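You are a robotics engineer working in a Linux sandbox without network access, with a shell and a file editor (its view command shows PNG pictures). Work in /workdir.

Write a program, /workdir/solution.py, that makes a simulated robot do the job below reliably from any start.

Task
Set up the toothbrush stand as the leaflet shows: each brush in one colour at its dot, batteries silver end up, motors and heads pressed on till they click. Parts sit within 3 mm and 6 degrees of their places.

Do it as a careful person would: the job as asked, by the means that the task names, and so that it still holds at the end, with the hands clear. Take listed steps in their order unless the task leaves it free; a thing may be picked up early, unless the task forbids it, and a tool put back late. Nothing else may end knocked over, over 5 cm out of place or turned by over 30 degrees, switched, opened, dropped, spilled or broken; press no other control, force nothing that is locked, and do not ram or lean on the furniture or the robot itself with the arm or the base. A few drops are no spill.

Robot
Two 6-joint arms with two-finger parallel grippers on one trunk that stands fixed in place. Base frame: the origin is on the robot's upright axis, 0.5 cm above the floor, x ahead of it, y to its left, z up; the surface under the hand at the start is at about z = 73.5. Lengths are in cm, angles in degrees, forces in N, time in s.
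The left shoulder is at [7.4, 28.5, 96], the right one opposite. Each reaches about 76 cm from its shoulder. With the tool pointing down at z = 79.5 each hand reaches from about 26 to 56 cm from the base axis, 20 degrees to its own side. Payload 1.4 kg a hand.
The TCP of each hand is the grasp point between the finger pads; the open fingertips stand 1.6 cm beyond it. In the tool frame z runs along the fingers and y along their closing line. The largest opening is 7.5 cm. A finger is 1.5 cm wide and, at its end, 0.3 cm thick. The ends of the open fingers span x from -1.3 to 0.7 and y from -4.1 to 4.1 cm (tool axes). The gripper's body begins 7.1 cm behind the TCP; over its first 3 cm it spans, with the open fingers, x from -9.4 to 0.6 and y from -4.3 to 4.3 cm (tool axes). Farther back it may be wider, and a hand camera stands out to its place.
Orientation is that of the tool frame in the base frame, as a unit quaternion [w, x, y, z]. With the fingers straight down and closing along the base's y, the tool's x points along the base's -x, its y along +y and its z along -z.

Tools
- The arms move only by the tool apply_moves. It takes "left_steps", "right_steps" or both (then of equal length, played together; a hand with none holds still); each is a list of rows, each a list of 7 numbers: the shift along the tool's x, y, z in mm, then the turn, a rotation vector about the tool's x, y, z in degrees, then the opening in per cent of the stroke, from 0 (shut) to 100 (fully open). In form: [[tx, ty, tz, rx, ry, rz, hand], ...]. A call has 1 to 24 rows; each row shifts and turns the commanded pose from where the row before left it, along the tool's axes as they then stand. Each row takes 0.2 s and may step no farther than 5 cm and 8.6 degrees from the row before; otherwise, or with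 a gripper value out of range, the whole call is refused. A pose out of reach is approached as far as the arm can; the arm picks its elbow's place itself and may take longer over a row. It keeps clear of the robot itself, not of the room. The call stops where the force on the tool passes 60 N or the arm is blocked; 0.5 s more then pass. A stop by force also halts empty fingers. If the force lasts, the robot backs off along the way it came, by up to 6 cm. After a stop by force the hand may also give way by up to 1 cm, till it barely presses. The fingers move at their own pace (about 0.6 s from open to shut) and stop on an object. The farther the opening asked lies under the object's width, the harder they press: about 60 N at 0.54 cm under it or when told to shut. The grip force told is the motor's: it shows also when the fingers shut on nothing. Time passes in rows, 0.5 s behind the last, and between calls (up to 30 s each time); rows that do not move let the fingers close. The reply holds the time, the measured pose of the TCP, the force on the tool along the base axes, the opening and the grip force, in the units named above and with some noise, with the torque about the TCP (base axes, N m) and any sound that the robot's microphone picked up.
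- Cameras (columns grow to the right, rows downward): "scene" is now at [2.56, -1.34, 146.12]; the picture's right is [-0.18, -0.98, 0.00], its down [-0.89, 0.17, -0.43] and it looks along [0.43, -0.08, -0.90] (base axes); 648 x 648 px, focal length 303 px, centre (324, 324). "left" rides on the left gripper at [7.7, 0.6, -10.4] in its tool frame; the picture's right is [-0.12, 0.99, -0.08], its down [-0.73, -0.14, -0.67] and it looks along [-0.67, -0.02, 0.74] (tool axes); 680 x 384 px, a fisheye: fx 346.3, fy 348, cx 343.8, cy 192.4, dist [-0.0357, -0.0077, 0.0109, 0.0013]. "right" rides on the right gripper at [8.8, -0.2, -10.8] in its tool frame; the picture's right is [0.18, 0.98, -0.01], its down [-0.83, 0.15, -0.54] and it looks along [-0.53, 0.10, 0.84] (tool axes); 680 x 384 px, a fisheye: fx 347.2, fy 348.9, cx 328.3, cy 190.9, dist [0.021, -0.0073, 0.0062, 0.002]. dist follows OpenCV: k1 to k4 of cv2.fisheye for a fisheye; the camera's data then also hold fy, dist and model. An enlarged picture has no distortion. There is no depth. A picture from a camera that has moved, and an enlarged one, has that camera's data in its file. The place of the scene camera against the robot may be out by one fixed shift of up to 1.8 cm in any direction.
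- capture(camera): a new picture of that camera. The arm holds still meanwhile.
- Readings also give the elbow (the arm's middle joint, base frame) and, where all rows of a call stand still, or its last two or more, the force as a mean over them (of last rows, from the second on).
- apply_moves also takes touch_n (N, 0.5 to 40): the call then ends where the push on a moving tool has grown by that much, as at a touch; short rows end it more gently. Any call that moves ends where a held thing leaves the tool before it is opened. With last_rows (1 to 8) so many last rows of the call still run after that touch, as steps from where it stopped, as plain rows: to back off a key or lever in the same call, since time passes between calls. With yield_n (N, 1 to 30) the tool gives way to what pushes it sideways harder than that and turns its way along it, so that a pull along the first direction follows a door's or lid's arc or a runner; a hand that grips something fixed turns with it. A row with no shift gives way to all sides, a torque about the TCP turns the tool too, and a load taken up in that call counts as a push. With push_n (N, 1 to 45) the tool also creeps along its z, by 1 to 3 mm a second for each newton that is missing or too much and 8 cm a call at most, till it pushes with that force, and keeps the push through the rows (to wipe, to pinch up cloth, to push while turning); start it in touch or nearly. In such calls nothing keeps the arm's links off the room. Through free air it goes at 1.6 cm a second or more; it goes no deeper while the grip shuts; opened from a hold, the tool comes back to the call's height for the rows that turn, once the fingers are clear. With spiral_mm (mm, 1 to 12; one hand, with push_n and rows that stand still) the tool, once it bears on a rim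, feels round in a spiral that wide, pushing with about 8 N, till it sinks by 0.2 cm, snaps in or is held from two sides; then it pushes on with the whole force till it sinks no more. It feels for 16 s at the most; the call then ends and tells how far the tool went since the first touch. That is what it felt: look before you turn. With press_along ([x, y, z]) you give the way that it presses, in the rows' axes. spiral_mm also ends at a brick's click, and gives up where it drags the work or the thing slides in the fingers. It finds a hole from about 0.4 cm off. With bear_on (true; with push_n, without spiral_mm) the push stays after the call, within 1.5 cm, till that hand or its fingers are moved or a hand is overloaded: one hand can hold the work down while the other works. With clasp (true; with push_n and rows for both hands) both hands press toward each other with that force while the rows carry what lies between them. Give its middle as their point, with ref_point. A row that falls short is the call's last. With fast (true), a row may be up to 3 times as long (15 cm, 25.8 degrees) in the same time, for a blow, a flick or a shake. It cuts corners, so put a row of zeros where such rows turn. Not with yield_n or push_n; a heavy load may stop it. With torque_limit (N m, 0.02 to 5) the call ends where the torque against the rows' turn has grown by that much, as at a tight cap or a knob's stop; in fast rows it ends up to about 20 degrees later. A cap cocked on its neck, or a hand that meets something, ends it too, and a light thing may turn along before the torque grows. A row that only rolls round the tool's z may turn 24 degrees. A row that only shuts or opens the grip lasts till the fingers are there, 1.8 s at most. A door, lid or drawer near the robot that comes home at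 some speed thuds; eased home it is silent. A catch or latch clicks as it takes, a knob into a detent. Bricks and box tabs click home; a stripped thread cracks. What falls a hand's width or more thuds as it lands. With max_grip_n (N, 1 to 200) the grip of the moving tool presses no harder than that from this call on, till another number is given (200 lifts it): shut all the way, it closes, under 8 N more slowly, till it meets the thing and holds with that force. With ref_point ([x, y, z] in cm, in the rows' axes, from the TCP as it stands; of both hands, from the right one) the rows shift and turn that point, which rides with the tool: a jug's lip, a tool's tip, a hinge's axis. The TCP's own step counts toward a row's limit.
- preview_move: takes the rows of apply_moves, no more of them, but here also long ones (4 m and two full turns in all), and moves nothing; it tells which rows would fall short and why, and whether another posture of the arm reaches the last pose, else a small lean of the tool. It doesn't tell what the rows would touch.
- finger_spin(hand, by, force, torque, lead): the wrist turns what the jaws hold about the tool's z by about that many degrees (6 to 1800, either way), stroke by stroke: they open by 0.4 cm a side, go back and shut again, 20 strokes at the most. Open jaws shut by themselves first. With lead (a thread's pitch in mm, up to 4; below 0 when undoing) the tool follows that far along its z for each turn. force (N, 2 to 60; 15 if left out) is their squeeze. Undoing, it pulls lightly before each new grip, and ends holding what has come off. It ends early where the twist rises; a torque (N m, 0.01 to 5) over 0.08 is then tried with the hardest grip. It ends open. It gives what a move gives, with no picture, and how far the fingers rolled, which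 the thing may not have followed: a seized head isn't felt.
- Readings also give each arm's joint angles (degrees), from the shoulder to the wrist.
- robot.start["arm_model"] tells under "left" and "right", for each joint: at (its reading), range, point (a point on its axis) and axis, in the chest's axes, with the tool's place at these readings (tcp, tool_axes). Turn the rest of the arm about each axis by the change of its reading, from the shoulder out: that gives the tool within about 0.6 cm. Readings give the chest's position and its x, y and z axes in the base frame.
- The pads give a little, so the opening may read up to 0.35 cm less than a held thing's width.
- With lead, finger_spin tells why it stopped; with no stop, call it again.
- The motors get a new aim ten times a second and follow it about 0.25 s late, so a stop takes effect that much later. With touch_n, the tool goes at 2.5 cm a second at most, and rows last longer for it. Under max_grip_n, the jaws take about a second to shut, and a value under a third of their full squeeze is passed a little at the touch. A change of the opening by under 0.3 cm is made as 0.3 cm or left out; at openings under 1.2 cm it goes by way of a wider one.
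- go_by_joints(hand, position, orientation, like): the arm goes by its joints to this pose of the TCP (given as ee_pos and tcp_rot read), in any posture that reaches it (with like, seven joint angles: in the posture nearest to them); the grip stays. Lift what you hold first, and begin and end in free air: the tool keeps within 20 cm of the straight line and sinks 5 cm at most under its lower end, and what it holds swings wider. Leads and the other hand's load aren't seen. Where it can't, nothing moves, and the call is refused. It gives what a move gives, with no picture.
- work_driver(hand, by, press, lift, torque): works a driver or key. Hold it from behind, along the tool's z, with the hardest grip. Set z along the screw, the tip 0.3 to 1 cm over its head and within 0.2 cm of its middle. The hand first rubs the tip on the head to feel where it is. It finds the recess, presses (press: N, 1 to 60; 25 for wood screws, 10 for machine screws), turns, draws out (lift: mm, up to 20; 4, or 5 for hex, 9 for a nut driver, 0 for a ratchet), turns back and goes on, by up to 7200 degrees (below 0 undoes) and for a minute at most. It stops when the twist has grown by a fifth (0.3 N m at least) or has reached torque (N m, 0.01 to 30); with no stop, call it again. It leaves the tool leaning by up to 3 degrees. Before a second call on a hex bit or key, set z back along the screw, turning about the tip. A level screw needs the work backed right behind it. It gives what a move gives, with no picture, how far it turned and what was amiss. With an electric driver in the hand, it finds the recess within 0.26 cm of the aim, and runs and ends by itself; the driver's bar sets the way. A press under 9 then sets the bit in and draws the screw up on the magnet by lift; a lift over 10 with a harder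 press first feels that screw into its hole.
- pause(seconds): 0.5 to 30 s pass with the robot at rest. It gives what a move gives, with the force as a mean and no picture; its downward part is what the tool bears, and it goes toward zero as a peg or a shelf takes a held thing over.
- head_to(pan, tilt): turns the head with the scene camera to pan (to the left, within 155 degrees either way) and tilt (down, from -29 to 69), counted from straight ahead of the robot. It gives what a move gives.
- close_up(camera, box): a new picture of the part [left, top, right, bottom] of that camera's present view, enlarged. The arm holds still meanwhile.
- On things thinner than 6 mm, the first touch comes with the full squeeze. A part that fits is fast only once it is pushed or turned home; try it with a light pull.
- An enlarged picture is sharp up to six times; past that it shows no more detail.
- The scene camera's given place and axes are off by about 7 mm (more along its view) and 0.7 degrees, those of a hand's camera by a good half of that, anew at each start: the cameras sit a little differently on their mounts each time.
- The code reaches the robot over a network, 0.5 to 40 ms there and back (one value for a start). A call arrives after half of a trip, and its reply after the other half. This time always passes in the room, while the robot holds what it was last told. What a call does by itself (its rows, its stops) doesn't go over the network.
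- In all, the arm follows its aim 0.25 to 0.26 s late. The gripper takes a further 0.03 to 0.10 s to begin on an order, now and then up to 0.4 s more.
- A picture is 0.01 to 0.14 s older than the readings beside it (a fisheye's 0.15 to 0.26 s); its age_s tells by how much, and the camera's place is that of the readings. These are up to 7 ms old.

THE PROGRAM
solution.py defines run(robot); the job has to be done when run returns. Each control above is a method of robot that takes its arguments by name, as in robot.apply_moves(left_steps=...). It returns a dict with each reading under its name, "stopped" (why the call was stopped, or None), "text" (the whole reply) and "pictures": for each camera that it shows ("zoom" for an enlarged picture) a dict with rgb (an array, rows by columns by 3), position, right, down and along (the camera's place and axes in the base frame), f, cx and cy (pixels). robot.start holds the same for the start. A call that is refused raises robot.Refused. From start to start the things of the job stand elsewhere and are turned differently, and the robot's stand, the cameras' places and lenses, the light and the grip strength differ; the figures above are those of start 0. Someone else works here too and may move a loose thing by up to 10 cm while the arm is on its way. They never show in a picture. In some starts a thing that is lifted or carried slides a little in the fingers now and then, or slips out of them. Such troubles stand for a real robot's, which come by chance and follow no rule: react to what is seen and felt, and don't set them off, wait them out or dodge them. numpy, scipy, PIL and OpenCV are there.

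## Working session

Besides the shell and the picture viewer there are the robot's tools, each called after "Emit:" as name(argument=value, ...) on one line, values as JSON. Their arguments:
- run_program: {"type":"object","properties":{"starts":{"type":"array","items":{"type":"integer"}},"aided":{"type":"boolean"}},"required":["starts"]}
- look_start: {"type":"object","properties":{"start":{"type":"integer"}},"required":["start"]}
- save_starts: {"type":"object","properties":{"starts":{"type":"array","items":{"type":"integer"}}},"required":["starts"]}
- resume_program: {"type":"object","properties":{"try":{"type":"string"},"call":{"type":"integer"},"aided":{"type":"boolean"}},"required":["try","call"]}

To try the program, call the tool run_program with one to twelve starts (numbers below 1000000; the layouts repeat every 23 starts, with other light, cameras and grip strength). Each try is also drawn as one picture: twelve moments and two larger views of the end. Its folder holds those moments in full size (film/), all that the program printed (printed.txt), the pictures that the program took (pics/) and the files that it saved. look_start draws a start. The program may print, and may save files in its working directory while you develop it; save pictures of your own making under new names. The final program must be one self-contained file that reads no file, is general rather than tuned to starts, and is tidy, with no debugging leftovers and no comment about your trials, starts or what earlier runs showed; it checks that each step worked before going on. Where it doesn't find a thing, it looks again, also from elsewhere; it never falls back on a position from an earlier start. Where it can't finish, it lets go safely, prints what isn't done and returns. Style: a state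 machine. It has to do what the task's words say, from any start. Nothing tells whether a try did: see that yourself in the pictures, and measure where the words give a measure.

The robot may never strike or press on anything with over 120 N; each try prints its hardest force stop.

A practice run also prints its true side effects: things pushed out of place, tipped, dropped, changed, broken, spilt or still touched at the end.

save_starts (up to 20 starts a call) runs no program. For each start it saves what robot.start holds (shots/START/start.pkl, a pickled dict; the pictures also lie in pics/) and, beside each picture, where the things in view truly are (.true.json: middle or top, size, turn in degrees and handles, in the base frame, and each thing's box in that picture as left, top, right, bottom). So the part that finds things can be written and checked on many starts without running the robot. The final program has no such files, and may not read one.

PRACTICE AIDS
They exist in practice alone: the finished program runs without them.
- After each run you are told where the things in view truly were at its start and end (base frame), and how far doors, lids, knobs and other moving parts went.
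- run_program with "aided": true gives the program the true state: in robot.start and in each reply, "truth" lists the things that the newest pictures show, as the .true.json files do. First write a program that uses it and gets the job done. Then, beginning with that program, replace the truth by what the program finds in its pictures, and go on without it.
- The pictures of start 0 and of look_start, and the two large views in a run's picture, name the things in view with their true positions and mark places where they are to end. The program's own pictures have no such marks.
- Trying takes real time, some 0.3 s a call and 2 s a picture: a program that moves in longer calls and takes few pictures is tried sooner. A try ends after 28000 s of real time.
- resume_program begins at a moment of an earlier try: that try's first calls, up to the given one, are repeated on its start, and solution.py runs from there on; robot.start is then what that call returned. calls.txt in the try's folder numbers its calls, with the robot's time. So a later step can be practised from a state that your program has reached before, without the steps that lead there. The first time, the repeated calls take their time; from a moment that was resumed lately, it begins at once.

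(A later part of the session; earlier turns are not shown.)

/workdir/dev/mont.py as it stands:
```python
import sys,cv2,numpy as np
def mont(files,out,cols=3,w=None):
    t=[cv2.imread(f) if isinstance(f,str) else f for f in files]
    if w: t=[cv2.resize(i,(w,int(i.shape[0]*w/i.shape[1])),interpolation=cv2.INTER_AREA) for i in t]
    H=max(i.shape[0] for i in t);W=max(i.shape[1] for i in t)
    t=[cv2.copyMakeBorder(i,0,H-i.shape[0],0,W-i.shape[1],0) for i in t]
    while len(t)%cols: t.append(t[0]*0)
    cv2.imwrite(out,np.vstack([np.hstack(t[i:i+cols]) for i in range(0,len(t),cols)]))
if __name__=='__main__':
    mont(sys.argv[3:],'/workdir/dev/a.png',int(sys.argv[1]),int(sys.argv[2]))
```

```bash
cd /workdir && ls && cat src/a_base.py
```

```text
dev
pics
runs
shots
solution.py
src
start0
import itertools
import math

import cv2
import numpy as np
from scipy import ndimage
from scipy.linalg import block_diag
from scipy.spatial import ConvexHull
from scipy.spatial.transform import Rotation

UP = np.array([0.0, 0.0, 1.0])
DEG = math.pi / 180


# ---------------------------------------------------------------- geometry

def unit(v):
    v = np.asarray(v, float)
    return v / np.maximum(np.linalg.norm(v, axis=-1, keepdims=True), 1e-12)


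def norm(v):
    return float(np.linalg.norm(v))


def wrap(a):
    return (a + math.pi) % (2 * math.pi) - math.pi


def angle_between(a, b):
    return math.acos(float(np.clip(unit(a) @ unit(b), -1, 1)))


def rot(v):
    return cv2.Rodrigues(np.asarray(v, float))[0]


def rotvec(R):
    return Rotation.from_matrix(R).as_rotvec()


def turn_onto(a, b):
    """The smallest rotation that takes direction a to direction b."""
    c = np.cross(unit(a), unit(b))
    if norm(c) < 1e-9:
        c = np.cross(a, [0.6, 0.8, 0.0])
    return rot(unit(c) * angle_between(a, b))


def frame(R=None, p=(0, 0, 0)):
    T = np.eye(4)
    if R is not None:
        T[:3, :3] = R
    T[:3, 3] = p
    return T


def inv(T):
    return frame(T[:3, :3].T, -T[:3, :3].T @ T[:3, 3])


def apply(T, P):
    return np.asarray(P, float) @ T[:3, :3].T + T[:3, 3]


def shifted(T, d):
    return frame(T[:3, :3], T[:3, 3] + d)


def nudged(T, x):
    """T shifted by x[:3] and turned about its own origin by x[3:], in the outer axes."""
    return frame(rot(x[3:]) @ T[:3, :3], T[:3, 3] + x[:3])


def difference(A, B):
    """The x with nudged(B, x) == A."""
    return np.r_[A[:3, 3] - B[:3, 3], rotvec(A[:3, :3] @ B[:3, :3].T)]


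def between(A, B, t):
    return nudged(A, t * difference(B, A))


def heading(a):
    return np.array([math.cos(a), math.sin(a), 0.0])


def skew(v):
    return np.array([[0, -v[2], v[1]], [v[2], 0, -v[0]], [-v[1], v[0], 0.0]])


# -------------------------------------------------------------- kinematics

class Kinematics:
    """Closed-form model of one arm: yaw, three pitches, wrist yaw and roll."""

    def __init__(self, model, chest):
        pts = np.array(model["point"]) + chest
        at = np.radians(model["at"])
        axes = np.array(model["tool_axes"])
        tcp = np.array(model["tcp"]) + chest
        self.base = np.array([pts[0, 0], pts[0, 1], pts[1, 2]])
        self.offset = norm(pts[1] - self.base)
        self.upper = norm(pts[3] - pts[1])
        self.fore = norm(pts[4] - pts[3])
        self.bend = at[3] - angle_between(pts[3] - pts[1], pts[4] - pts[3])
        yaw_axis = unit(model["axis"][5])
        wrist = pts[5] + yaw_axis * ((pts[6] - pts[5]) @ yaw_axis)
        self.link = norm(wrist - pts[4])
        self.tool = axes @ (tcp - wrist)
        span = np.radians(np.array(model["range"])[[0, 1, 3, 4, 5, 6]])
        if model["axis"][0][2] < 0:
            span[0] = -span[0, ::-1]
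        span[2, 0] = self.bend
        span[4] -= math.pi / 2
        self.low, self.high = span.T

    def chain(self, q):
        """Shoulder, elbow, wrist pitch and wrist centre, for joints of shape (..., 6)."""
        q = np.asarray(q, float)
        out = np.stack([np.cos(q[..., 0]), np.sin(q[..., 0]), 0 * q[..., 0]], -1)

        def way(a):
            return np.sin(a)[..., None] * out + np.cos(a)[..., None] * UP

        shoulder = self.base + self.offset * out
        elbow = shoulder + self.upper * way(q[..., 1])
        pitch = elbow + self.fore * way(q[..., 1] + q[..., 2] - self.bend)
        wrist = pitch + self.link * way(q[..., 1] + q[..., 2] + q[..., 3])
        return shoulder, elbow, pitch, wrist

    def forward(self, q):
        R = rot([0, 0, q[0]]) @ rot([0, q[1] + q[2] + q[3], 0]) @ rot([q[4], 0, 0]) @ rot([0, 0, q[5]])
        return frame(R, self.chain(q)[3] + R @ self.tool)

    def axes(self, q):
        """A point on each joint's axis and its direction."""
        shoulder, elbow, pitch, wrist = self.chain(q)
        R = rot([0, 0, q[0]]) @ rot([0, q[1] + q[2] + q[3], 0])
        side = R[:, 1]
        roll = (R @ rot([q[4], 0, 0]))[:, 2]
        return (np.array([self.base, shoulder, elbow, pitch, wrist, wrist]),
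                np.array([UP, side, side, side, R[:, 0], roll]))

    def jacobian(self, q, point=None):
        at, way = self.axes(q)
        point = self.forward(q)[:3, 3] if point is None else point
        return np.vstack([np.cross(way, point - at).T, way.T])

    def inverse(self, T):
        """Joints for poses of shape (..., 4, 4) and their least distance to a joint's end."""
        R = T[..., :3, :3]
        w = T[..., :3, 3] - R @ self.tool - self.base
        q0 = np.arctan2(w[..., 1], w[..., 0])
        c, s = np.cos(q0)[..., None], np.sin(q0)[..., None]
        radial = c * R[..., 0, :] + s * R[..., 1, :]
        side = c * R[..., 1, :] - s * R[..., 0, :]
        q4 = -np.arcsin(np.clip(side[..., 2], -1, 1))
        q5 = np.arctan2(side[..., 0], side[..., 1])
        total = np.arctan2(radial[..., 2], R[..., 2, 2]) % (2 * math.pi)
        r = np.hypot(w[..., 0], w[..., 1]) - self.offset - self.link * np.sin(total)
        z = w[..., 2] - self.link * np.cos(total)
        cosine = (r * r + z * z - self.upper ** 2 - self.fore ** 2) / (2 * self.upper * self.fore)
        fold = np.arccos(np.clip(cosine, -1, 1))
        q1 = np.arctan2(r, z) - np.arctan2(self.fore * np.sin(fold), self.upper + self.fore * np.cos(fold))
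        q2 = fold + self.bend
        q = np.stack([q0, q1, q2, total - q1 - q2, q4, q5], -1)
        room = np.minimum(q - self.low, self.high - q)
        room[..., 2] = np.where(cosine > 1, 1 - cosine, np.minimum(0.4 * fold, room[..., 2]))
        return q, room.min(-1)


def read_pose(reply, side):
    w, x, y, z = reply[side + "_tcp_rot"]
    return frame(Rotation.from_quat([x, y, z, w]).as_matrix(), reply[side + "_ee_pos"])
```

```bash
cd /workdir && cat src/b_vision.py
```

```text
# ------------------------------------------------------------------ shapes

PAINT = {"table": (140, 140, 140), "red": (190, 40, 38), "green": (48, 135, 52), "blue": (42, 90, 180),
         "yellow": (205, 155, 28), "teal": (32, 145, 135), "white": (225, 225, 220),
         "silver": (185, 185, 185), "black": (42, 42, 42), "robot": (62, 62, 62), "grey": (125, 125, 128),
         "steel": (140, 140, 140)}
PAINT_ID = {name: i for i, name in enumerate(PAINT)}
LINEAR = ((np.arange(256) / 255) ** 2.2).astype(np.float32)


def tone(light):
    """Log colour, in which brightness and colour cast only add a constant."""
    return np.log(light + 0.004) / 2.2


PAINT_LOG = tone(LINEAR[np.array(list(PAINT.values()))])
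PAINT_LIGHT = PAINT_LOG.mean(1)
PAINT_HUE = PAINT_LOG - PAINT_LIGHT[:, None]


class Lathe:
    """A surface of revolution. The profile runs (radius, height, paint) with the material on its left."""

    def __init__(self, profile, at=None):
        self.at = np.eye(4) if at is None else at
        self.back = inv(self.at)
        self.pts = np.array([p[:2] for p in profile], float)
        self.paint = np.array([PAINT_ID[p[2]] for p in profile[:-1]])
        run = np.diff(self.pts, axis=0)
        self.length = np.linalg.norm(run, axis=1)
        self.run = run / self.length[:, None]
        self.normal = np.stack([self.run[:, 1], -self.run[:, 0]], 1)
        low, high = self.pts[:, 1].min(), self.pts[:, 1].max()
        self.middle = apply(self.at, [0, 0, (low + high) / 2])
        self.reach = math.hypot(self.pts[:, 0].max(), (high - low) / 2)

    def edges(self, eye, step):
        """Points and tangents on the lines that an eye would see as edges, hidden or not."""
        e = apply(self.back, eye)
        rho, toward = math.hypot(e[0], e[1]), math.atan2(e[1], e[0])
        points, tangents = [np.zeros((0, 3))], [np.zeros((0, 3))]
        last = len(self.paint) - 1
        for i, (r, h) in enumerate(self.pts):
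            if r < 1e-3:
                continue
            count = max(8, 4 * round(math.pi * r / step / 2))
            phi = toward + (np.arange(count) + 0.5) * 2 * math.pi / count
            a, b = max(i - 1, 0), min(i, last)
            fa, fb = (n[0] * (rho * np.cos(phi - toward) - r) + n[1] * (e[2] - h) > 0
                      for n in self.normal[[a, b]])
            sharp = self.paint[a] != self.paint[b] or self.normal[a] @ self.run[b] < -0.8 or last == 0
            phi = phi[(fa | fb) if sharp else (fa != fb)]
            points.append(np.stack([r * np.cos(phi), r * np.sin(phi), h + 0 * phi], 1))
            tangents.append(np.stack([-np.sin(phi), np.cos(phi), 0 * phi], 1))
        for (r, h), n, run, length in zip(self.pts, self.normal, self.run, self.length):
            count = round(length / step)
            if abs(n[0]) * rho < 1e-3 or count == 0:
                continue
            c = (r - n[1] * (e[2] - h) / n[0]) / rho
            if abs(c) < 0.98 and n[0] > 0:
                t = (np.arange(count)[:, None] + 0.5) * length / count
                for phi in (toward + math.acos(c), toward - math.acos(c)):
                    way = run[0] * heading(phi) + run[1] * UP
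                    points.append(r * heading(phi) + h * UP + t * way)
                    tangents.append(np.tile(way, (count, 1)))
        return apply(self.at, np.vstack(points)), np.vstack(tangents) @ self.at[:3, :3].T

    def cast(self, eye, rays):
        """Distance, paint and surface normal where each ray first meets the surface."""
        e, d = apply(self.back, eye), rays @ self.at[:3, :3]
        nr, nh = self.normal.T
        r0, h0 = self.pts[:-1].T
        k = nr * r0 + nh * (h0 - e[2])
        dd, ed, dz = (d[:, :2] ** 2).sum(1)[:, None], (d[:, :2] @ e[:2])[:, None], d[:, 2:]
        ee = e[:2] @ e[:2]
        a = nr * nr * dd - (nh * dz) ** 2
        b = nr * nr * ed + k * nh * dz
        disc = b * b - a * (nr * nr * ee - k * k)
        root = np.sqrt(np.maximum(disc, 0))
        a = np.where(np.abs(a) < 1e-12, 1e-12, a)
        best = np.full(a.shape, np.inf)
        for t in ((-b - root) / a, (-b + root) / a):
            dr = np.sqrt(np.maximum(ee + t * (2 * ed + t * dd), 0)) - r0
            dh = e[2] + t * dz - h0
            along = dr * self.run[:, 0] + dh * self.run[:, 1]
            ok = (t > 0) & (along >= 0) & (along <= self.length) & (np.abs(dr * nr + dh * nh) < 1e-4)
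            best = np.where(ok & (t < best), t, best)
        which = best.argmin(1)
        t = best[np.arange(len(d)), which]
        out = unit(e[:2] + np.where(np.isfinite(t), t, 0)[:, None] * d[:, :2])
        return t, self.paint[which], np.c_[out * nr[which, None], nh[which]] @ self.at[:3, :3].T


class Hull:
    """A convex solid of one paint."""

    def __init__(self, points, paint, creases=False):
        self.pts = np.array(points, float)
        hull = ConvexHull(self.pts)
        self.planes, self.paint = hull.equations, PAINT_ID[paint]
        pairs = [(f, g, *np.delete(hull.simplices[f], k)) for f in range(len(self.planes))
                 for k, g in enumerate(hull.neighbors[f]) if f < g]
        self.pairs = np.array(pairs)
        bend = (self.planes[self.pairs[:, 0], :3] * self.planes[self.pairs[:, 1], :3]).sum(1)
        self.sharp = (bend < 0.6) & creases
        self.middle = (self.pts.min(0) + self.pts.max(0)) / 2
        self.reach = np.linalg.norm(self.pts - self.middle, axis=1).max()

    def edges(self, eye, step):
        front = self.planes[:, :3] @ eye + self.planes[:, 3] > 0
        fa, fb = front[self.pairs[:, 0]], front[self.pairs[:, 1]]
        points, tangents = [np.zeros((0, 3))], [np.zeros((0, 3))]
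        for i, j in self.pairs[(fa != fb) | (fa & self.sharp), 2:]:
            run = self.pts[j] - self.pts[i]
            count = round(norm(run) / step + 0.2)
            points.append(self.pts[i] + (np.arange(count)[:, None] + 0.5) / max(count, 1) * run)
            tangents.append(np.tile(unit(run), (count, 1)))
        return np.vstack(points), np.vstack(tangents)

    def cast(self, eye, rays):
        slope = rays @ self.planes[:, :3].T
        slope = np.where(np.abs(slope) < 1e-12, 1e-12, slope)
        t = -(self.planes[:, :3] @ eye + self.planes[:, 3]) / slope
        enter = np.where(slope < 0, t, -np.inf)
        which = enter.argmax(1)
        near, far = enter.max(1), np.where(slope > 0, t, np.inf).min(1)
        return (np.where((near < far) & (near > 0), near, np.inf), np.full(len(rays), self.paint),
                self.planes[which, :3])


class Body:
    """Shapes at a pose, at some scale."""

    def __init__(self, shapes, pose, scale=1.0):
        self.shapes, self.pose, self.scale = shapes, pose, scale

    def point(self, local):
        return apply(self.pose, np.asarray(local, float) * self.scale)

    def local(self, P):
        return apply(inv(self.pose), P) / self.scale

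    def edges(self, eye, step):
        found = [s.edges(self.local(eye), step / self.scale) for s in self.shapes]
        return self.point(np.vstack([f[0] for f in found])), np.vstack([f[1] for f in found]) @ self.pose[:3, :3].T


def cast(bodies, eye, rays):
    """For each ray: distance, paint, upward part of the normal and index of the body that it meets."""
    depth = np.full(len(rays), np.inf)
    paint, level, owner = np.zeros(len(rays), int), np.ones(len(rays)), np.full(len(rays), -1)
    for k, body in enumerate(bodies):
        e, d = body.local(eye), rays @ body.pose[:3, :3]
        for shape in body.shapes:
            m = shape.middle - e
            near = np.flatnonzero(m @ m - np.maximum(d @ m, 0) ** 2 < shape.reach ** 2)
            if len(near):
                t, p, n = shape.cast(e, d[near])
                first = t * body.scale < depth[near]
                i = near[first]
                depth[i], paint[i], owner[i] = t[first] * body.scale, p[first], k
                level[i] = n[first] @ body.pose[2, :3]
    return depth, paint, level, owner


# ---------------------------------------------------------------- pictures

def camera_pose(picture):
    u, _, vt = np.linalg.svd(np.array([picture["right"], picture["down"], picture["along"]]).T)
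    return frame(u @ vt, picture["position"])


class View:
    """A picture with its lens and the best known pose of its camera."""

    def __init__(self, picture, pose=None):
        self.rgb = picture["rgb"]
        self.size = np.array(self.rgb.shape[1::-1])
        self.f = np.array([picture["f"], picture.get("fy", picture["f"])], float)
        self.centre = np.array([picture["cx"], picture["cy"]]) - 0.5
        self.dist = picture.get("dist") if picture.get("model") == "fisheye" else None
        self.pose = camera_pose(picture) if pose is None else pose
        self.levels = {}

    @property
    def eye(self):
        return self.pose[:3, 3]

    def bent(self, theta):
        k, t = self.dist, theta * theta
        return theta * (1 + t * (k[0] + t * (k[1] + t * (k[2] + t * k[3]))))

    def project(self, P):
        c = (np.asarray(P, float) - self.eye) @ self.pose[:3, :3]
        if self.dist is None:
            return c[..., :2] / np.maximum(c[..., 2:], 1e-3) * self.f + self.centre
        r = np.maximum(np.linalg.norm(c[..., :2], axis=-1, keepdims=True), 1e-9)
        return c[..., :2] / r * self.bent(np.arctan2(r, c[..., 2:])) * self.f + self.centre

    def rays(self, uv):
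        m = (np.asarray(uv, float) - self.centre) / self.f
        if self.dist is None:
            return unit(np.concatenate([m, np.ones_like(m[..., :1])], -1)) @ self.pose[:3, :3].T
        r = np.maximum(np.linalg.norm(m, axis=-1, keepdims=True), 1e-9)
        table = np.linspace(0, 1.4, 400)
        theta = np.interp(r, self.bent(table), table)
        return np.concatenate([m / r * np.sin(theta), np.cos(theta)], -1) @ self.pose[:3, :3].T

    def on_level(self, uv, z):
        d = self.rays(uv)
        return self.eye + d * (z - self.eye[2]) / np.minimum(d[..., 2:], -1e-3)

    def inside(self, uv, margin=0):
        return ((uv >= margin) & (uv <= self.size - 1 - margin)).all(-1)

    def pixel_size(self, P):
        """The length that one pixel covers at the point P."""
        side = unit(np.cross(P - self.eye, self.pose[:3, 1]))
        return 0.01 / max(norm(self.project(P + 0.01 * side) - self.project(P)), 1e-6)

    def level(self, k):
        """The smoothed picture in linear light at 1/k of its size."""
        if k not in self.levels:
            image = LINEAR[self.rgb]
            if k > 1:
                h, w = image.shape[0] // k, image.shape[1] // k
                image = cv2.resize(image[:h * k, :w * k], (w, h), interpolation=cv2.INTER_AREA)
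            self.levels[k] = cv2.GaussianBlur(image, (0, 0), 0.8 if k == 1 else 0.6)
        return self.levels[k]

    def sample(self, uv, k=1):
        at = ((uv + 0.5) / k - 0.5).astype(np.float32)
        flat = at.reshape(len(at), -1, 2)
        got = cv2.remap(self.level(k), flat, None, cv2.INTER_LINEAR, borderMode=cv2.BORDER_REPLICATE)
        return got.reshape(*uv.shape[:-1], 3)


class Outline:
    """The edges of one body that a view should show, each with the step in colour expected across it."""

    def __init__(self, view, body, others=(), spacing=6.0, side=1.5, clear=5.0):
        self.view, self.body = view, body
        pixel = view.pixel_size(body.point(body.shapes[0].middle))
        P, T = body.edges(view.eye, spacing * pixel)
        index = np.flatnonzero(view.inside(view.project(P), 3))
        P, T = P[index], T[index]
        uv = view.project(P)
        t = unit(view.project(P + 0.01 * T) - uv)
        n = np.stack([-t[:, 1], t[:, 0]], 1)
        steps = np.array([side, -side, clear, -clear])[:, None, None]
        rays = np.vstack([unit(P - view.eye), view.rays(uv + steps * n).reshape(-1, 3)])
        depth, paint, level, owner = (a.reshape(5, -1) for a in cast([body, *others], view.eye, rays))
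        away = np.linalg.norm(P - view.eye, axis=1)
        seen = (depth[0] > away - 0.06) & ~((owner[1:] > 0) & (depth[1:] < away - 0.15)).any(0)
        seen &= (owner[1:3] == 0).any(0)
        hue = PAINT_HUE[paint[1]] - PAINT_HUE[paint[2]]
        shade = PAINT_LIGHT[paint] + 0.3 * np.maximum(level, 0)
        light = shade[1] - shade[2] + 0.1 * np.clip(np.minimum(depth[2], 1e3) - np.minimum(depth[1], 1e3), -1, 1)
        size = np.linalg.norm(hue, axis=1)
        tinted = size > 0.3
        seen &= tinted | (np.abs(light) > 0.04) | (paint[1] != paint[2])
        probe = np.where(tinted[:, None], hue / np.maximum(size, 0.3)[:, None] ** 2, np.sign(light)[:, None] / 3)
        self.index, self.P, self.normal = index[seen], P[seen], n[seen]
        self.tinted, self.probe = tinted[seen], probe[seen].astype(np.float32)
        self.either = np.where(tinted | (np.abs(light) > 0.5), 0.0, np.where(paint[1] == paint[2], 0.25, 0.7))[seen]
        self.knee = np.where(tinted, 0.3, np.clip(0.2 * np.abs(light), 0.04, 0.2))[seen]
        self.paints = paint[1:3, seen].T

    def strength(self, step):
        """How much steps in log colour, of shape (edges, n, 3), look like the expected ones: 0 to 1."""
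        g = np.einsum("ijk,ik->ij", step, self.probe)
        g = np.maximum(g, -self.either[:, None] * g) / self.knee[:, None]
        return g * g / (1 + g * g), g

    def scores(self, uv, k):
        """The mean strength for each of many placements; uv has the shape (edges, placements, 2)."""
        across = 1.2 * k * self.normal[:, None]
        step = tone(self.view.sample(uv + across, k)) - tone(self.view.sample(uv - across, k))
        return (self.strength(step)[0] * self.view.inside(uv)).mean(0)

    def match(self, k, reach):
        """The offset along each normal to the best edge within reach pixels, and its strength."""
        count = math.ceil(reach / k * 2) + 4
        offsets = np.arange(-count, count + 1) * k / 2
        line = self.view.project(self.P)[:, None] + offsets[:, None] * self.normal[:, None]
        along = self.normal[:, None, ::-1] * [1.5 * k, -1.5 * k]
        rgb = sum(self.view.sample(line + s * along, k) for s in (-1, 0, 1)) / 3
        tones = tone(rgb)
        power, g = self.strength(tones[:, 4:] - tones[:, :-4])
        offsets = offsets[2:-2]
        peak = np.zeros_like(g, bool)
        peak[:, 1:-1] = (g[:, 1:-1] >= g[:, :-2]) & (g[:, 1:-1] > g[:, 2:])
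        merit = peak * np.sqrt(power * g) * np.exp(-(offsets / reach) ** 2)
        rows, best = np.arange(len(g)), merit.argmax(1)
        step = rgb[:, 4:] - rgb[:, :-4]
        slope = np.einsum("ijk,ik->ij", step, step[rows, best])
        top = np.where(np.abs(np.arange(len(offsets)) - best[:, None]) <= 2, slope, -1).argmax(1)
        top = np.clip(top, 1, len(offsets) - 2)
        a, b, c = slope[rows, top - 1], slope[rows, top], slope[rows, top + 1]
        fine = np.clip((c - a) / np.maximum(2 * (2 * b - a - c), 1e-6), -1, 1)
        return offsets[top] + fine * k / 2, power[rows, best] * peak[rows, best]

    def gradient(self):
        """Pixels along each normal for a shift of the edge's point."""
        base = self.view.project(self.P)
        return np.stack([((self.view.project(self.P + 0.01 * e) - base) * self.normal).sum(1) / 0.01
                         for e in np.eye(3)], 1)


# ----------------------------------------------------------------- fitting

def leeway(shift, turn, axes=None):
    """The information matrix of a pose known to within shift (cm) and turn (degrees) along some axes."""
    sigma = np.r_[np.broadcast_to(shift, 3), np.broadcast_to(turn, 3) * DEG]
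    A = np.kron(np.eye(2), np.eye(3) if axes is None else axes)
    return A @ np.diag(sigma ** -2.0) @ A.T


def best_shift(outlines, reach, k):
    """The shift in pixels, within reach, that lays the outlines best on their picture, and its score."""
    ticks = np.arange(-round(reach / k), round(reach / k) + 1) * float(k)
    grid = np.stack(np.meshgrid(ticks, ticks), -1).reshape(-1, 2)
    outlines = [o for o in outlines if len(o.P)]
    if not outlines:
        return np.zeros(2), 0.0
    score = sum(len(o.P) * o.scores(o.view.project(o.P)[:, None] + grid, k) for o in outlines)
    score /= sum(len(o.P) for o in outlines)
    best = (score * (1 - 0.15 * (grid ** 2).sum(1) / reach ** 2)).argmax()
    return grid[best], float(score[best])


def aim_view(view, bodies, others, reach, k):
    """Turns the view's camera so that the bodies fall on their edges; reach is in pixels."""
    outlines = [Outline(view, b, [o for o in (*bodies, *others) if o is not b], 2.5 * k, 0.8 * k) for b in bodies]
    shift, score = best_shift(outlines, reach, k)
    if score > 0:
        uv = view.project(np.vstack([o.P for o in outlines])).mean(0)
        view.pose = frame(turn_onto(view.rays(uv + shift), view.rays(uv)) @ view.pose[:3, :3], view.eye)
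    return score


def aim_body(view, body, others, reach, k):
    """Shifts the body across the line of sight so that it falls on its edges."""
    outline = Outline(view, body, others, 2.0 * k, 0.8 * k)
    shift, score = best_shift([outline], reach, k)
    if score > 0:
        middle = outline.P.mean(0)
        seen = view.eye + view.rays(view.project(middle) + shift) * norm(middle - view.eye)
        body.pose = shifted(body.pose, seen - middle)
    return score


class Fit:
    """Lays bodies on their edges in some views, by moving the bodies and cameras that are set free."""

    def __init__(self):
        self.free, self.pairs = [], []
        self.support, self.cover = {}, None

    def loosen(self, item, information, prior=None):
        self.free.append((item, item.pose.copy() if prior is None else prior, information))
        return self

    def watch(self, view, bodies, others=()):
        for body in bodies:
            self.pairs.append((view, body, [o for o in (*bodies, *others) if o is not body]))
        return self

    def solve(self, stages=((4, 12), (2, 6), (2, 4), (1, 3), (1, 2))):
        slot = {id(item): 6 * i for i, (item, _, _) in enumerate(self.free)}
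        for k, reach in stages:
            rows, offsets, powers, spans = [np.zeros((0, 6 * len(self.free)))], [[]], [[]], []
            for view, body, others in self.pairs:
                outline = Outline(view, body, others, spacing=3.0 + 1.5 * k, side=0.7 + 0.6 * k)
                spans.append((body, len(outline.P)))
                if not len(outline.P):
                    continue
                offset, power = outline.match(k, reach)
                g = outline.gradient()
                J = np.zeros((len(g), 6 * len(self.free)))
                for item, sign in ((body, 1), (view, -1)):
                    if id(item) in slot:
                        J[:, slot[id(item)]:][:, :6] = sign * np.c_[g, np.cross(outline.P - item.pose[:3, 3], g)]
                rows.append(J)
                offsets.append(offset)
                powers.append(power)
            J, offset, power = np.vstack(rows), np.concatenate(offsets), np.concatenate(powers)
            prior = block_diag(*[info for _, _, info in self.free])
            pull = prior @ np.concatenate([difference(at, item.pose) for item, at, _ in self.free])
            x = np.zeros(len(pull))
            for width in np.geomspace(0.7 * reach, 0.5 * k, 6):
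                w = power / (1 + ((offset - J @ x) / width) ** 2) ** 1.5 / (1.0 * k) ** 2
                H = (J.T * w) @ J + prior
                x = np.linalg.solve(H, (J.T * w) @ offset + pull)
            for item, _, _ in self.free:
                item.pose = nudged(item.pose, x[slot[id(item)]:][:6])
        self.cover = np.linalg.inv(H)
        good = (np.abs(offset - J @ x) < 1.1 * k) & (power > 0.3)
        self.support, start = {}, 0
        for body, count in spans:
            self.support[id(body)] = self.support.get(id(body), 0) + np.array([good[start:start + count].sum(), count])
            start += count
        return self

    def share(self, body):
        """The share of the body's expected edges that the pictures bear out."""
        good, count = self.support[id(body)]
        return good / max(count, 15)

    def spread(self, item):
        i = 6 * [id(f[0]) for f in self.free].index(id(item))
        return self.cover[i:i + 6, i:i + 6]
```

```bash
cd /workdir && cat dev/common.py dev/explib.py dev/t2.py dev/t3.py; ls dev runs
```

```text
import pickle,json,glob,sys,time,os
for _f in ('a_base','b_vision'): exec(open(f'/workdir/src/{_f}.py').read())
np.set_printoptions(precision=2,suppress=True,linewidth=200)
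sys.path.insert(0,'/workdir/dev')
from mont import mont
def loadpic(f):
    p=json.load(open(f[:-4]+'.json')); p['rgb']=cv2.imread(f)[:,:,::-1].copy(); return p
def draw(view,bodies,others=(),z=1,col=(0,255,255),sp=5):
    im=cv2.resize(view.rgb[:,:,::-1],None,fx=z,fy=z,interpolation=cv2.INTER_CUBIC).copy()
    for b in bodies:
        o=Outline(view,b,[x for x in (*bodies,*others) if x is not b],sp)
        for u in view.project(o.P): cv2.circle(im,tuple(int(x) for x in np.round(((u+.5)*z-.5)*16)),12,col,-1,cv2.LINE_AA,4)
    return im
def rounded_box(lx,ly,h,r):
    d=unit(np.array([p for p in itertools.product((0,0.41,1),repeat=3) if max(p)==1]))
    return np.vstack([(np.array([lx/2-r,ly/2-r,h/2-r])+r*d)*s+[0,0,h/2] for s in itertools.product((-1,1),repeat=3)])
def shape_ba(items,build,par,names,iters=3,reach=2,prior=None):
    """items: (view, body, others, info); frees each body's pose and the named parameters"""
    for it in range(iters):
        base=build(par); pert=[build({**par,n:par[n]+1e-5}) for n in names]
        H=np.eye(len(names))*4.0; g=np.zeros(len(names)); keep=[]; res=[]
        for v,b,oth,info in items:
            b.shapes=base
            o=Outline(v,b,oth,4.0,1.3)
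            if len(o.P)<10: continue
            step=4.0*v.pixel_size(b.point(b.shapes[0].middle))
            off,pw=o.match(1,reach); G=o.gradient(); P0=b.edges(v.eye,step)[0]
            cols=[]
            for s in pert:
                P1=Body(s,b.pose,b.scale).edges(v.eye,step)[0]
                cols.append(((P1-P0)[o.index]*G).sum(1)/1e-5 if P1.shape==P0.shape and np.abs(P1-P0).max()<1e-3 else None)
            if any(c is None for c in cols): continue
            A=np.array(cols).T; J=np.c_[G,np.cross(o.P-b.pose[:3,3],G)]
            w=pw/(1+(off/(0.4*reach))**2)**1.5
            Hi=np.linalg.inv((J.T*w)@J+info); C=(A.T*w)@J
            H+=(A.T*w)@A-C@Hi@C.T; g+=(A.T*w)@off-C@Hi@((J.T*w)@off)
            keep.append((b,Hi,J,w,off,A)); res.append(off[pw>.3])
        d=np.linalg.solve(H,g)
        for n,x in zip(names,d): par[n]+=x
        for b,Hi,J,w,off,A in keep: b.pose=nudged(b.pose,Hi@((J.T*w)@(off-A@d)))
    sd=np.sqrt(np.diag(np.linalg.inv(H)))
    print(len(keep),'med res %.2f'%np.median(np.abs(np.concatenate(res))),' '.join('%s=%.3f(%.3f)'%(n,par[n],s) for n,s in zip(names,sd)))
    base=build(par)
    for v,b,_,_ in items: b.shapes=base
def picfiles(run):
    L=pickle.load(open(run+'/log.pkl','rb'))
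    fs=sorted((f for f in glob.glob(run+'/pics/*.png') if not os.path.basename(f).startswith('000_')),key=lambda f:int(os.path.basename(f).split('_')[0]))
    last=L[0]['r']; out=[]; aim={}
    for e in L[1:]:
        if 'left_ee_pos' in e['r']: last=e['r']
        if 'aim' in e: aim={**aim,e['side']:e['aim']}
        if e['r']['pictures']: out.append(dict(e,file=fs[len(out)],last=last,aims=aim))
    return L,out
import pickle,time
LOG=[]
class R_:
    def __init__(s,robot): s.r=robot; s.n=0; s.last=robot.start; s.start=robot.start; s.Refused=robot.Refused; s.rec('start',{},robot.start)
    def rec(s,name,k,r):
        d={a:b for a,b in r.items() if a not in('pictures',)}
        d['pictures']={c:{a:b for a,b in p.items() if a!='rgb'} for c,p in r['pictures'].items()}
        LOG.append(dict(n=s.n,name=name,k=k,r=d))
    def call(s,name,**k):
        r=getattr(s.r,name)(**k); s.n+=1; s.rec(name,k,r)
        if 'left_ee_pos' in r: s.last=r
        return r
    def tag(s,**k): LOG[-1].update(k)
    def save(s): pickle.dump(LOG,open('log.pkl','wb'))
def tool_R(psi,a):
    return rot([0,0,psi*DEG])@rot([0,math.pi-a*DEG,0])
class XArm:
    def __init__(s,R,side):
        s.R=R; s.side=side; s.kin=Kinematics(R.start['arm_model'][side],np.array(R.start['chest position']))
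        s.aim=read_pose(R.start,side); s.open=100
        p=R.start['pictures'][side]; s.pic=p
        s.mount=inv(s.aim)@frame(np.array([p['right'],p['down'],p['along']]).T,p['position'])
    @property
    def pose(s): return read_pose(s.R.last,s.side)
    def rows(s,poses):
        out=[]
        for T in poses:
            D=inv(s.aim)@T
            out.append([*(D[:3,3]*10),*(rotvec(D[:3,:3])/DEG),s.open]); s.aim=T
        return [[float(v) for v in r] for r in out]
    def play(s,poses,still=2,**k):
        rows=s.rows(poses)+[[0,0,0,0,0,0,s.open]]*still
        for i in range(0,len(rows),24): r=s.R.call('apply_moves',**{s.side+'_steps':rows[i:i+24]},**k)
        s.R.tag(aim=s.aim,side=s.side)
        return r
    def line(s,T,step=4,**k):
        d=difference(T,s.aim); n=max(1,math.ceil(max(norm(d[:3])/step,norm(d[3:])/(7.5*DEG))))
        return s.play([between(s.aim,T,(i+1)/n) for i in range(n)],**k)
    def zoom(s,P,half):
        c=apply(inv(s.true@s.mount),P); p=s.pic
        th=math.atan2(math.hypot(c[0],c[1]),c[2]); k=p['dist']; td=th*(1+k[0]*th**2+k[1]*th**4+k[2]*th**6+k[3]*th**8)
        u=p['cx']+p['f']*td*c[0]/math.hypot(c[0],c[1]); v=p['cy']+p['fy']*td*c[1]/math.hypot(c[0],c[1])
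        u=min(max(u,half),680-half); v=min(max(v,half),384-half)
        try: return s.R.call('close_up',camera=s.side,box=[int(u-half),int(v-half),int(u+half),int(v+half)])
        except s.R.Refused as e: print('refused',int(u),int(v),half,str(e)[:150])

    @property
    def true(s): return s.to_true(s.pose)
    def to_true(s,T):
        x=np.array(dict(left=[-0.94,-0.99,1.23,-0.15,-3.94,-0.8,0.66,0.04,-0.65,-0.16,0.32,-0.81],right=[0.21,-1.48,2.55,-1.84,0,0.83,0.09,-0.21,0.03,0.33,-0.08,0.84])[s.side])
        q=s.kin.inverse(T)[0]
        return s.kin.forward(q+x[:6]*DEG)@frame(rot(x[9:]*DEG),x[6:9])
    def to_read(s,T):
        X=T.copy()
        for i in range(3): X=nudged(X,difference(T,s.to_true(X)))
        return X
exec(open('/workdir/dev/common.py').read())
par=dict(hp=1.6,hs=4.2,hb=2.7,ht=3,si=1.44,so=2.02,bi=2.57,bo=3.15,ti=1.59,to=2.11,xb=-11.7,xt=12.3,dy=-3.4,dr=0.8,x0=1.0,yb=0.15,yt=0.15,y0=0.15,dx=0,lx=30,ly=9.5,pr=0.3)
def build(p,plate=True):
    ring=lambda x,y,i,o,h:Lathe([(o,p['hp'],'white'),(o,h,'white'),(i,h,'white'),(i,p['hp'],'white')],frame(None,[x,y,0]))
    S=[ring(p['x0']+d,p['y0'],p['si'],p['so'],p['hs']) for d in(0,-5.8,5.8)]+[ring(p['xb'],p['yb'],p['bi'],p['bo'],p['hb']),ring(p['xt'],p['yt'],p['ti'],p['to'],p['ht'])]
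    S+=[Lathe([(p['dr'],0,c),(0,0,c)],frame(None,[p['x0']+p['dx']+d,p['dy'],p['hp']+.01])) for d,c in((0,'red'),(-5.8,'blue'),(5.8,'green'))]
    S.append(Hull(rounded_box(30,9.5,round(p['hp'],3)-.001,0.3),'white'))
    return S
if __name__=='__main__':
  L,pics=picfiles('/workdir/runs/007_start6')
  S0=frame(rot([0,0,-89*DEG]),[44.9,0.6,73.45]); items=[]; ims=[]
  def fingers(T):
    return [Body([Hull([[x,s*y,z] for x,y,z in[(0.3,3.6,1.8),(-.6,3.6,1.8),(0,4.2,1.8),(-7.5,3.6,-7),(-1,3.6,-5),(-1,6.2,-5),(-7.5,6.2,-7)]],'robot') for s in(1,-1)],T)]
  t=time.time()
  for e in pics:
    if e['name']!='capture': continue
    v=View(loadpic(e['file'])); b=Body(build(par),S0.copy(),1.03); C0=v.pose.copy(); h=e['k']['camera']; M=inv(C0)@read_pose(e['last'],h)
    sc=aim_view(v,[b],fingers(C0@M),45,3)
    F=Fit().loosen(v,leeway(1.5,5),C0).watch(v,[b],fingers(v.pose@M)).solve(((3,10),(2,8),(2,6),(2,4),(1,3),(1,2)))
    if 0:print(h,'%.2f %.2f'%(sc,F.share(b)),difference(v.pose,C0),end=' | ' if len(items)%2==0 else '\n')
    items.append((v,b,fingers(v.pose@M),leeway(5,10))); e['item']=items[-1]; e['M']=M
  print(time.time()-t)
  for r in(3,2,2,1.5,1.5): shape_ba(items,build,par,['hp','hb','ht','si','so','bi','bo','ti','to','xb','xt','dy','dr','yb','yt','dx','x0','y0'],2,r)
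  pickle.dump([dict(side=e['k']['camera'],last=e['last'],aim=e['aims'][e['k']['camera']],M=e['M'],CS=inv(e['item'][0].pose)@e['item'][1].pose) for e in pics if 'item' in e],open('/workdir/dev/cal6.pkl','wb'))
  mont([draw(v,[b],o) for v,b,o,_ in items[2::16]],'/workdir/dev/a.png',2)
exec(open('/workdir/dev/common.py').read())
from scipy.optimize import least_squares
D=pickle.load(open('/workdir/dev/cal6.pkl','rb')); st=pickle.load(open('/workdir/shots/6/start.pkl','rb'))
S0=frame(rot([0,0,-89*DEG]),[44.9,0.6,73.45])
for h in('left','right'):
    k=Kinematics(st['arm_model'][h],np.array(st['chest position']))
    dd=[d for d in D if d['side']==h]
    for d in dd:
        d['T']=read_pose(d['last'],h); d['q']=k.inverse(d['T'])[0]; d['true']=S0@inv(d['CS'])@d['M']; d['ten']=(k.inverse(d['aim'])[0]-d['q'])/DEG
        sh,el,pi,wr=k.chain(d['q']); at,way=k.axes(d['q'])
        ms=[((sh+el)/2,1.3,1),((el+pi)/2,1.0,2),((pi+wr)/2,0.45,3),(wr,0.4,4),(apply(d['T'],[-4.4,0,-9]),0.7,5)]
        d['g']=np.array([sum(m*0.098*np.cross(p-at[j],-UP)@way[j] for p,m,l in ms if l>=j) for j in range(6)])
        d['e']=difference(d['true'],d['T']); d['J']=k.jacobian(d['q'])
    for d in dd[:8]: print(d['q']/DEG,d['g'],d['e'][:3],d['e'][3:]/DEG,np.linalg.solve(d['J'],d['e'])/DEG)
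    def feats(d,kind):
        R=d['T'][:3,:3]; F=[]
        if 'o' in kind: F.append(d['J']*DEG)
        if 'm' in kind: F.append(np.kron(np.eye(2),R)*[1,1,1,DEG,DEG,DEG])
        if 'g' in kind: F.append((d['J']*d['g']*DEG)[:,1:5])
        if 's' in kind: F.append((d['J']*np.tanh(d['g']/0.05)*DEG)[:,3:5])
        if 't' in kind: F.append(d['J']*np.tanh(d['ten']/0.3)*DEG)
        if 'w' in kind: F.append(np.eye(6)[:,:3])
        return np.hstack(F)
    Wt=np.array([1,1,1,20,20,20])
    for kind in('o','om','omg','omgs','omgst','omgsw'):
        A=np.vstack([feats(d,kind)*Wt[:,None] for d in dd]); y=np.concatenate([d['e']*Wt for d in dd])
        x=np.linalg.solve(A.T@A+0.003*np.eye(A.shape[1]),A.T@y); r=(y-A@x).reshape(-1,6)/Wt
        print(h,kind,'rms',r.std(0)[:3],r.std(0)[3:]/DEG,x)
dev:
a.png
an2.py
an4.py
cal6.pkl
common.py
e2.py
e3.py
e4.py
explib.py
lay.png
layouts.py
mont.py
t1.py
t2.py
t3.py
t4.py
t_kin.py

runs:
003_start2
004_start6
005_start6
007_start6
008_start6
009_start6
```

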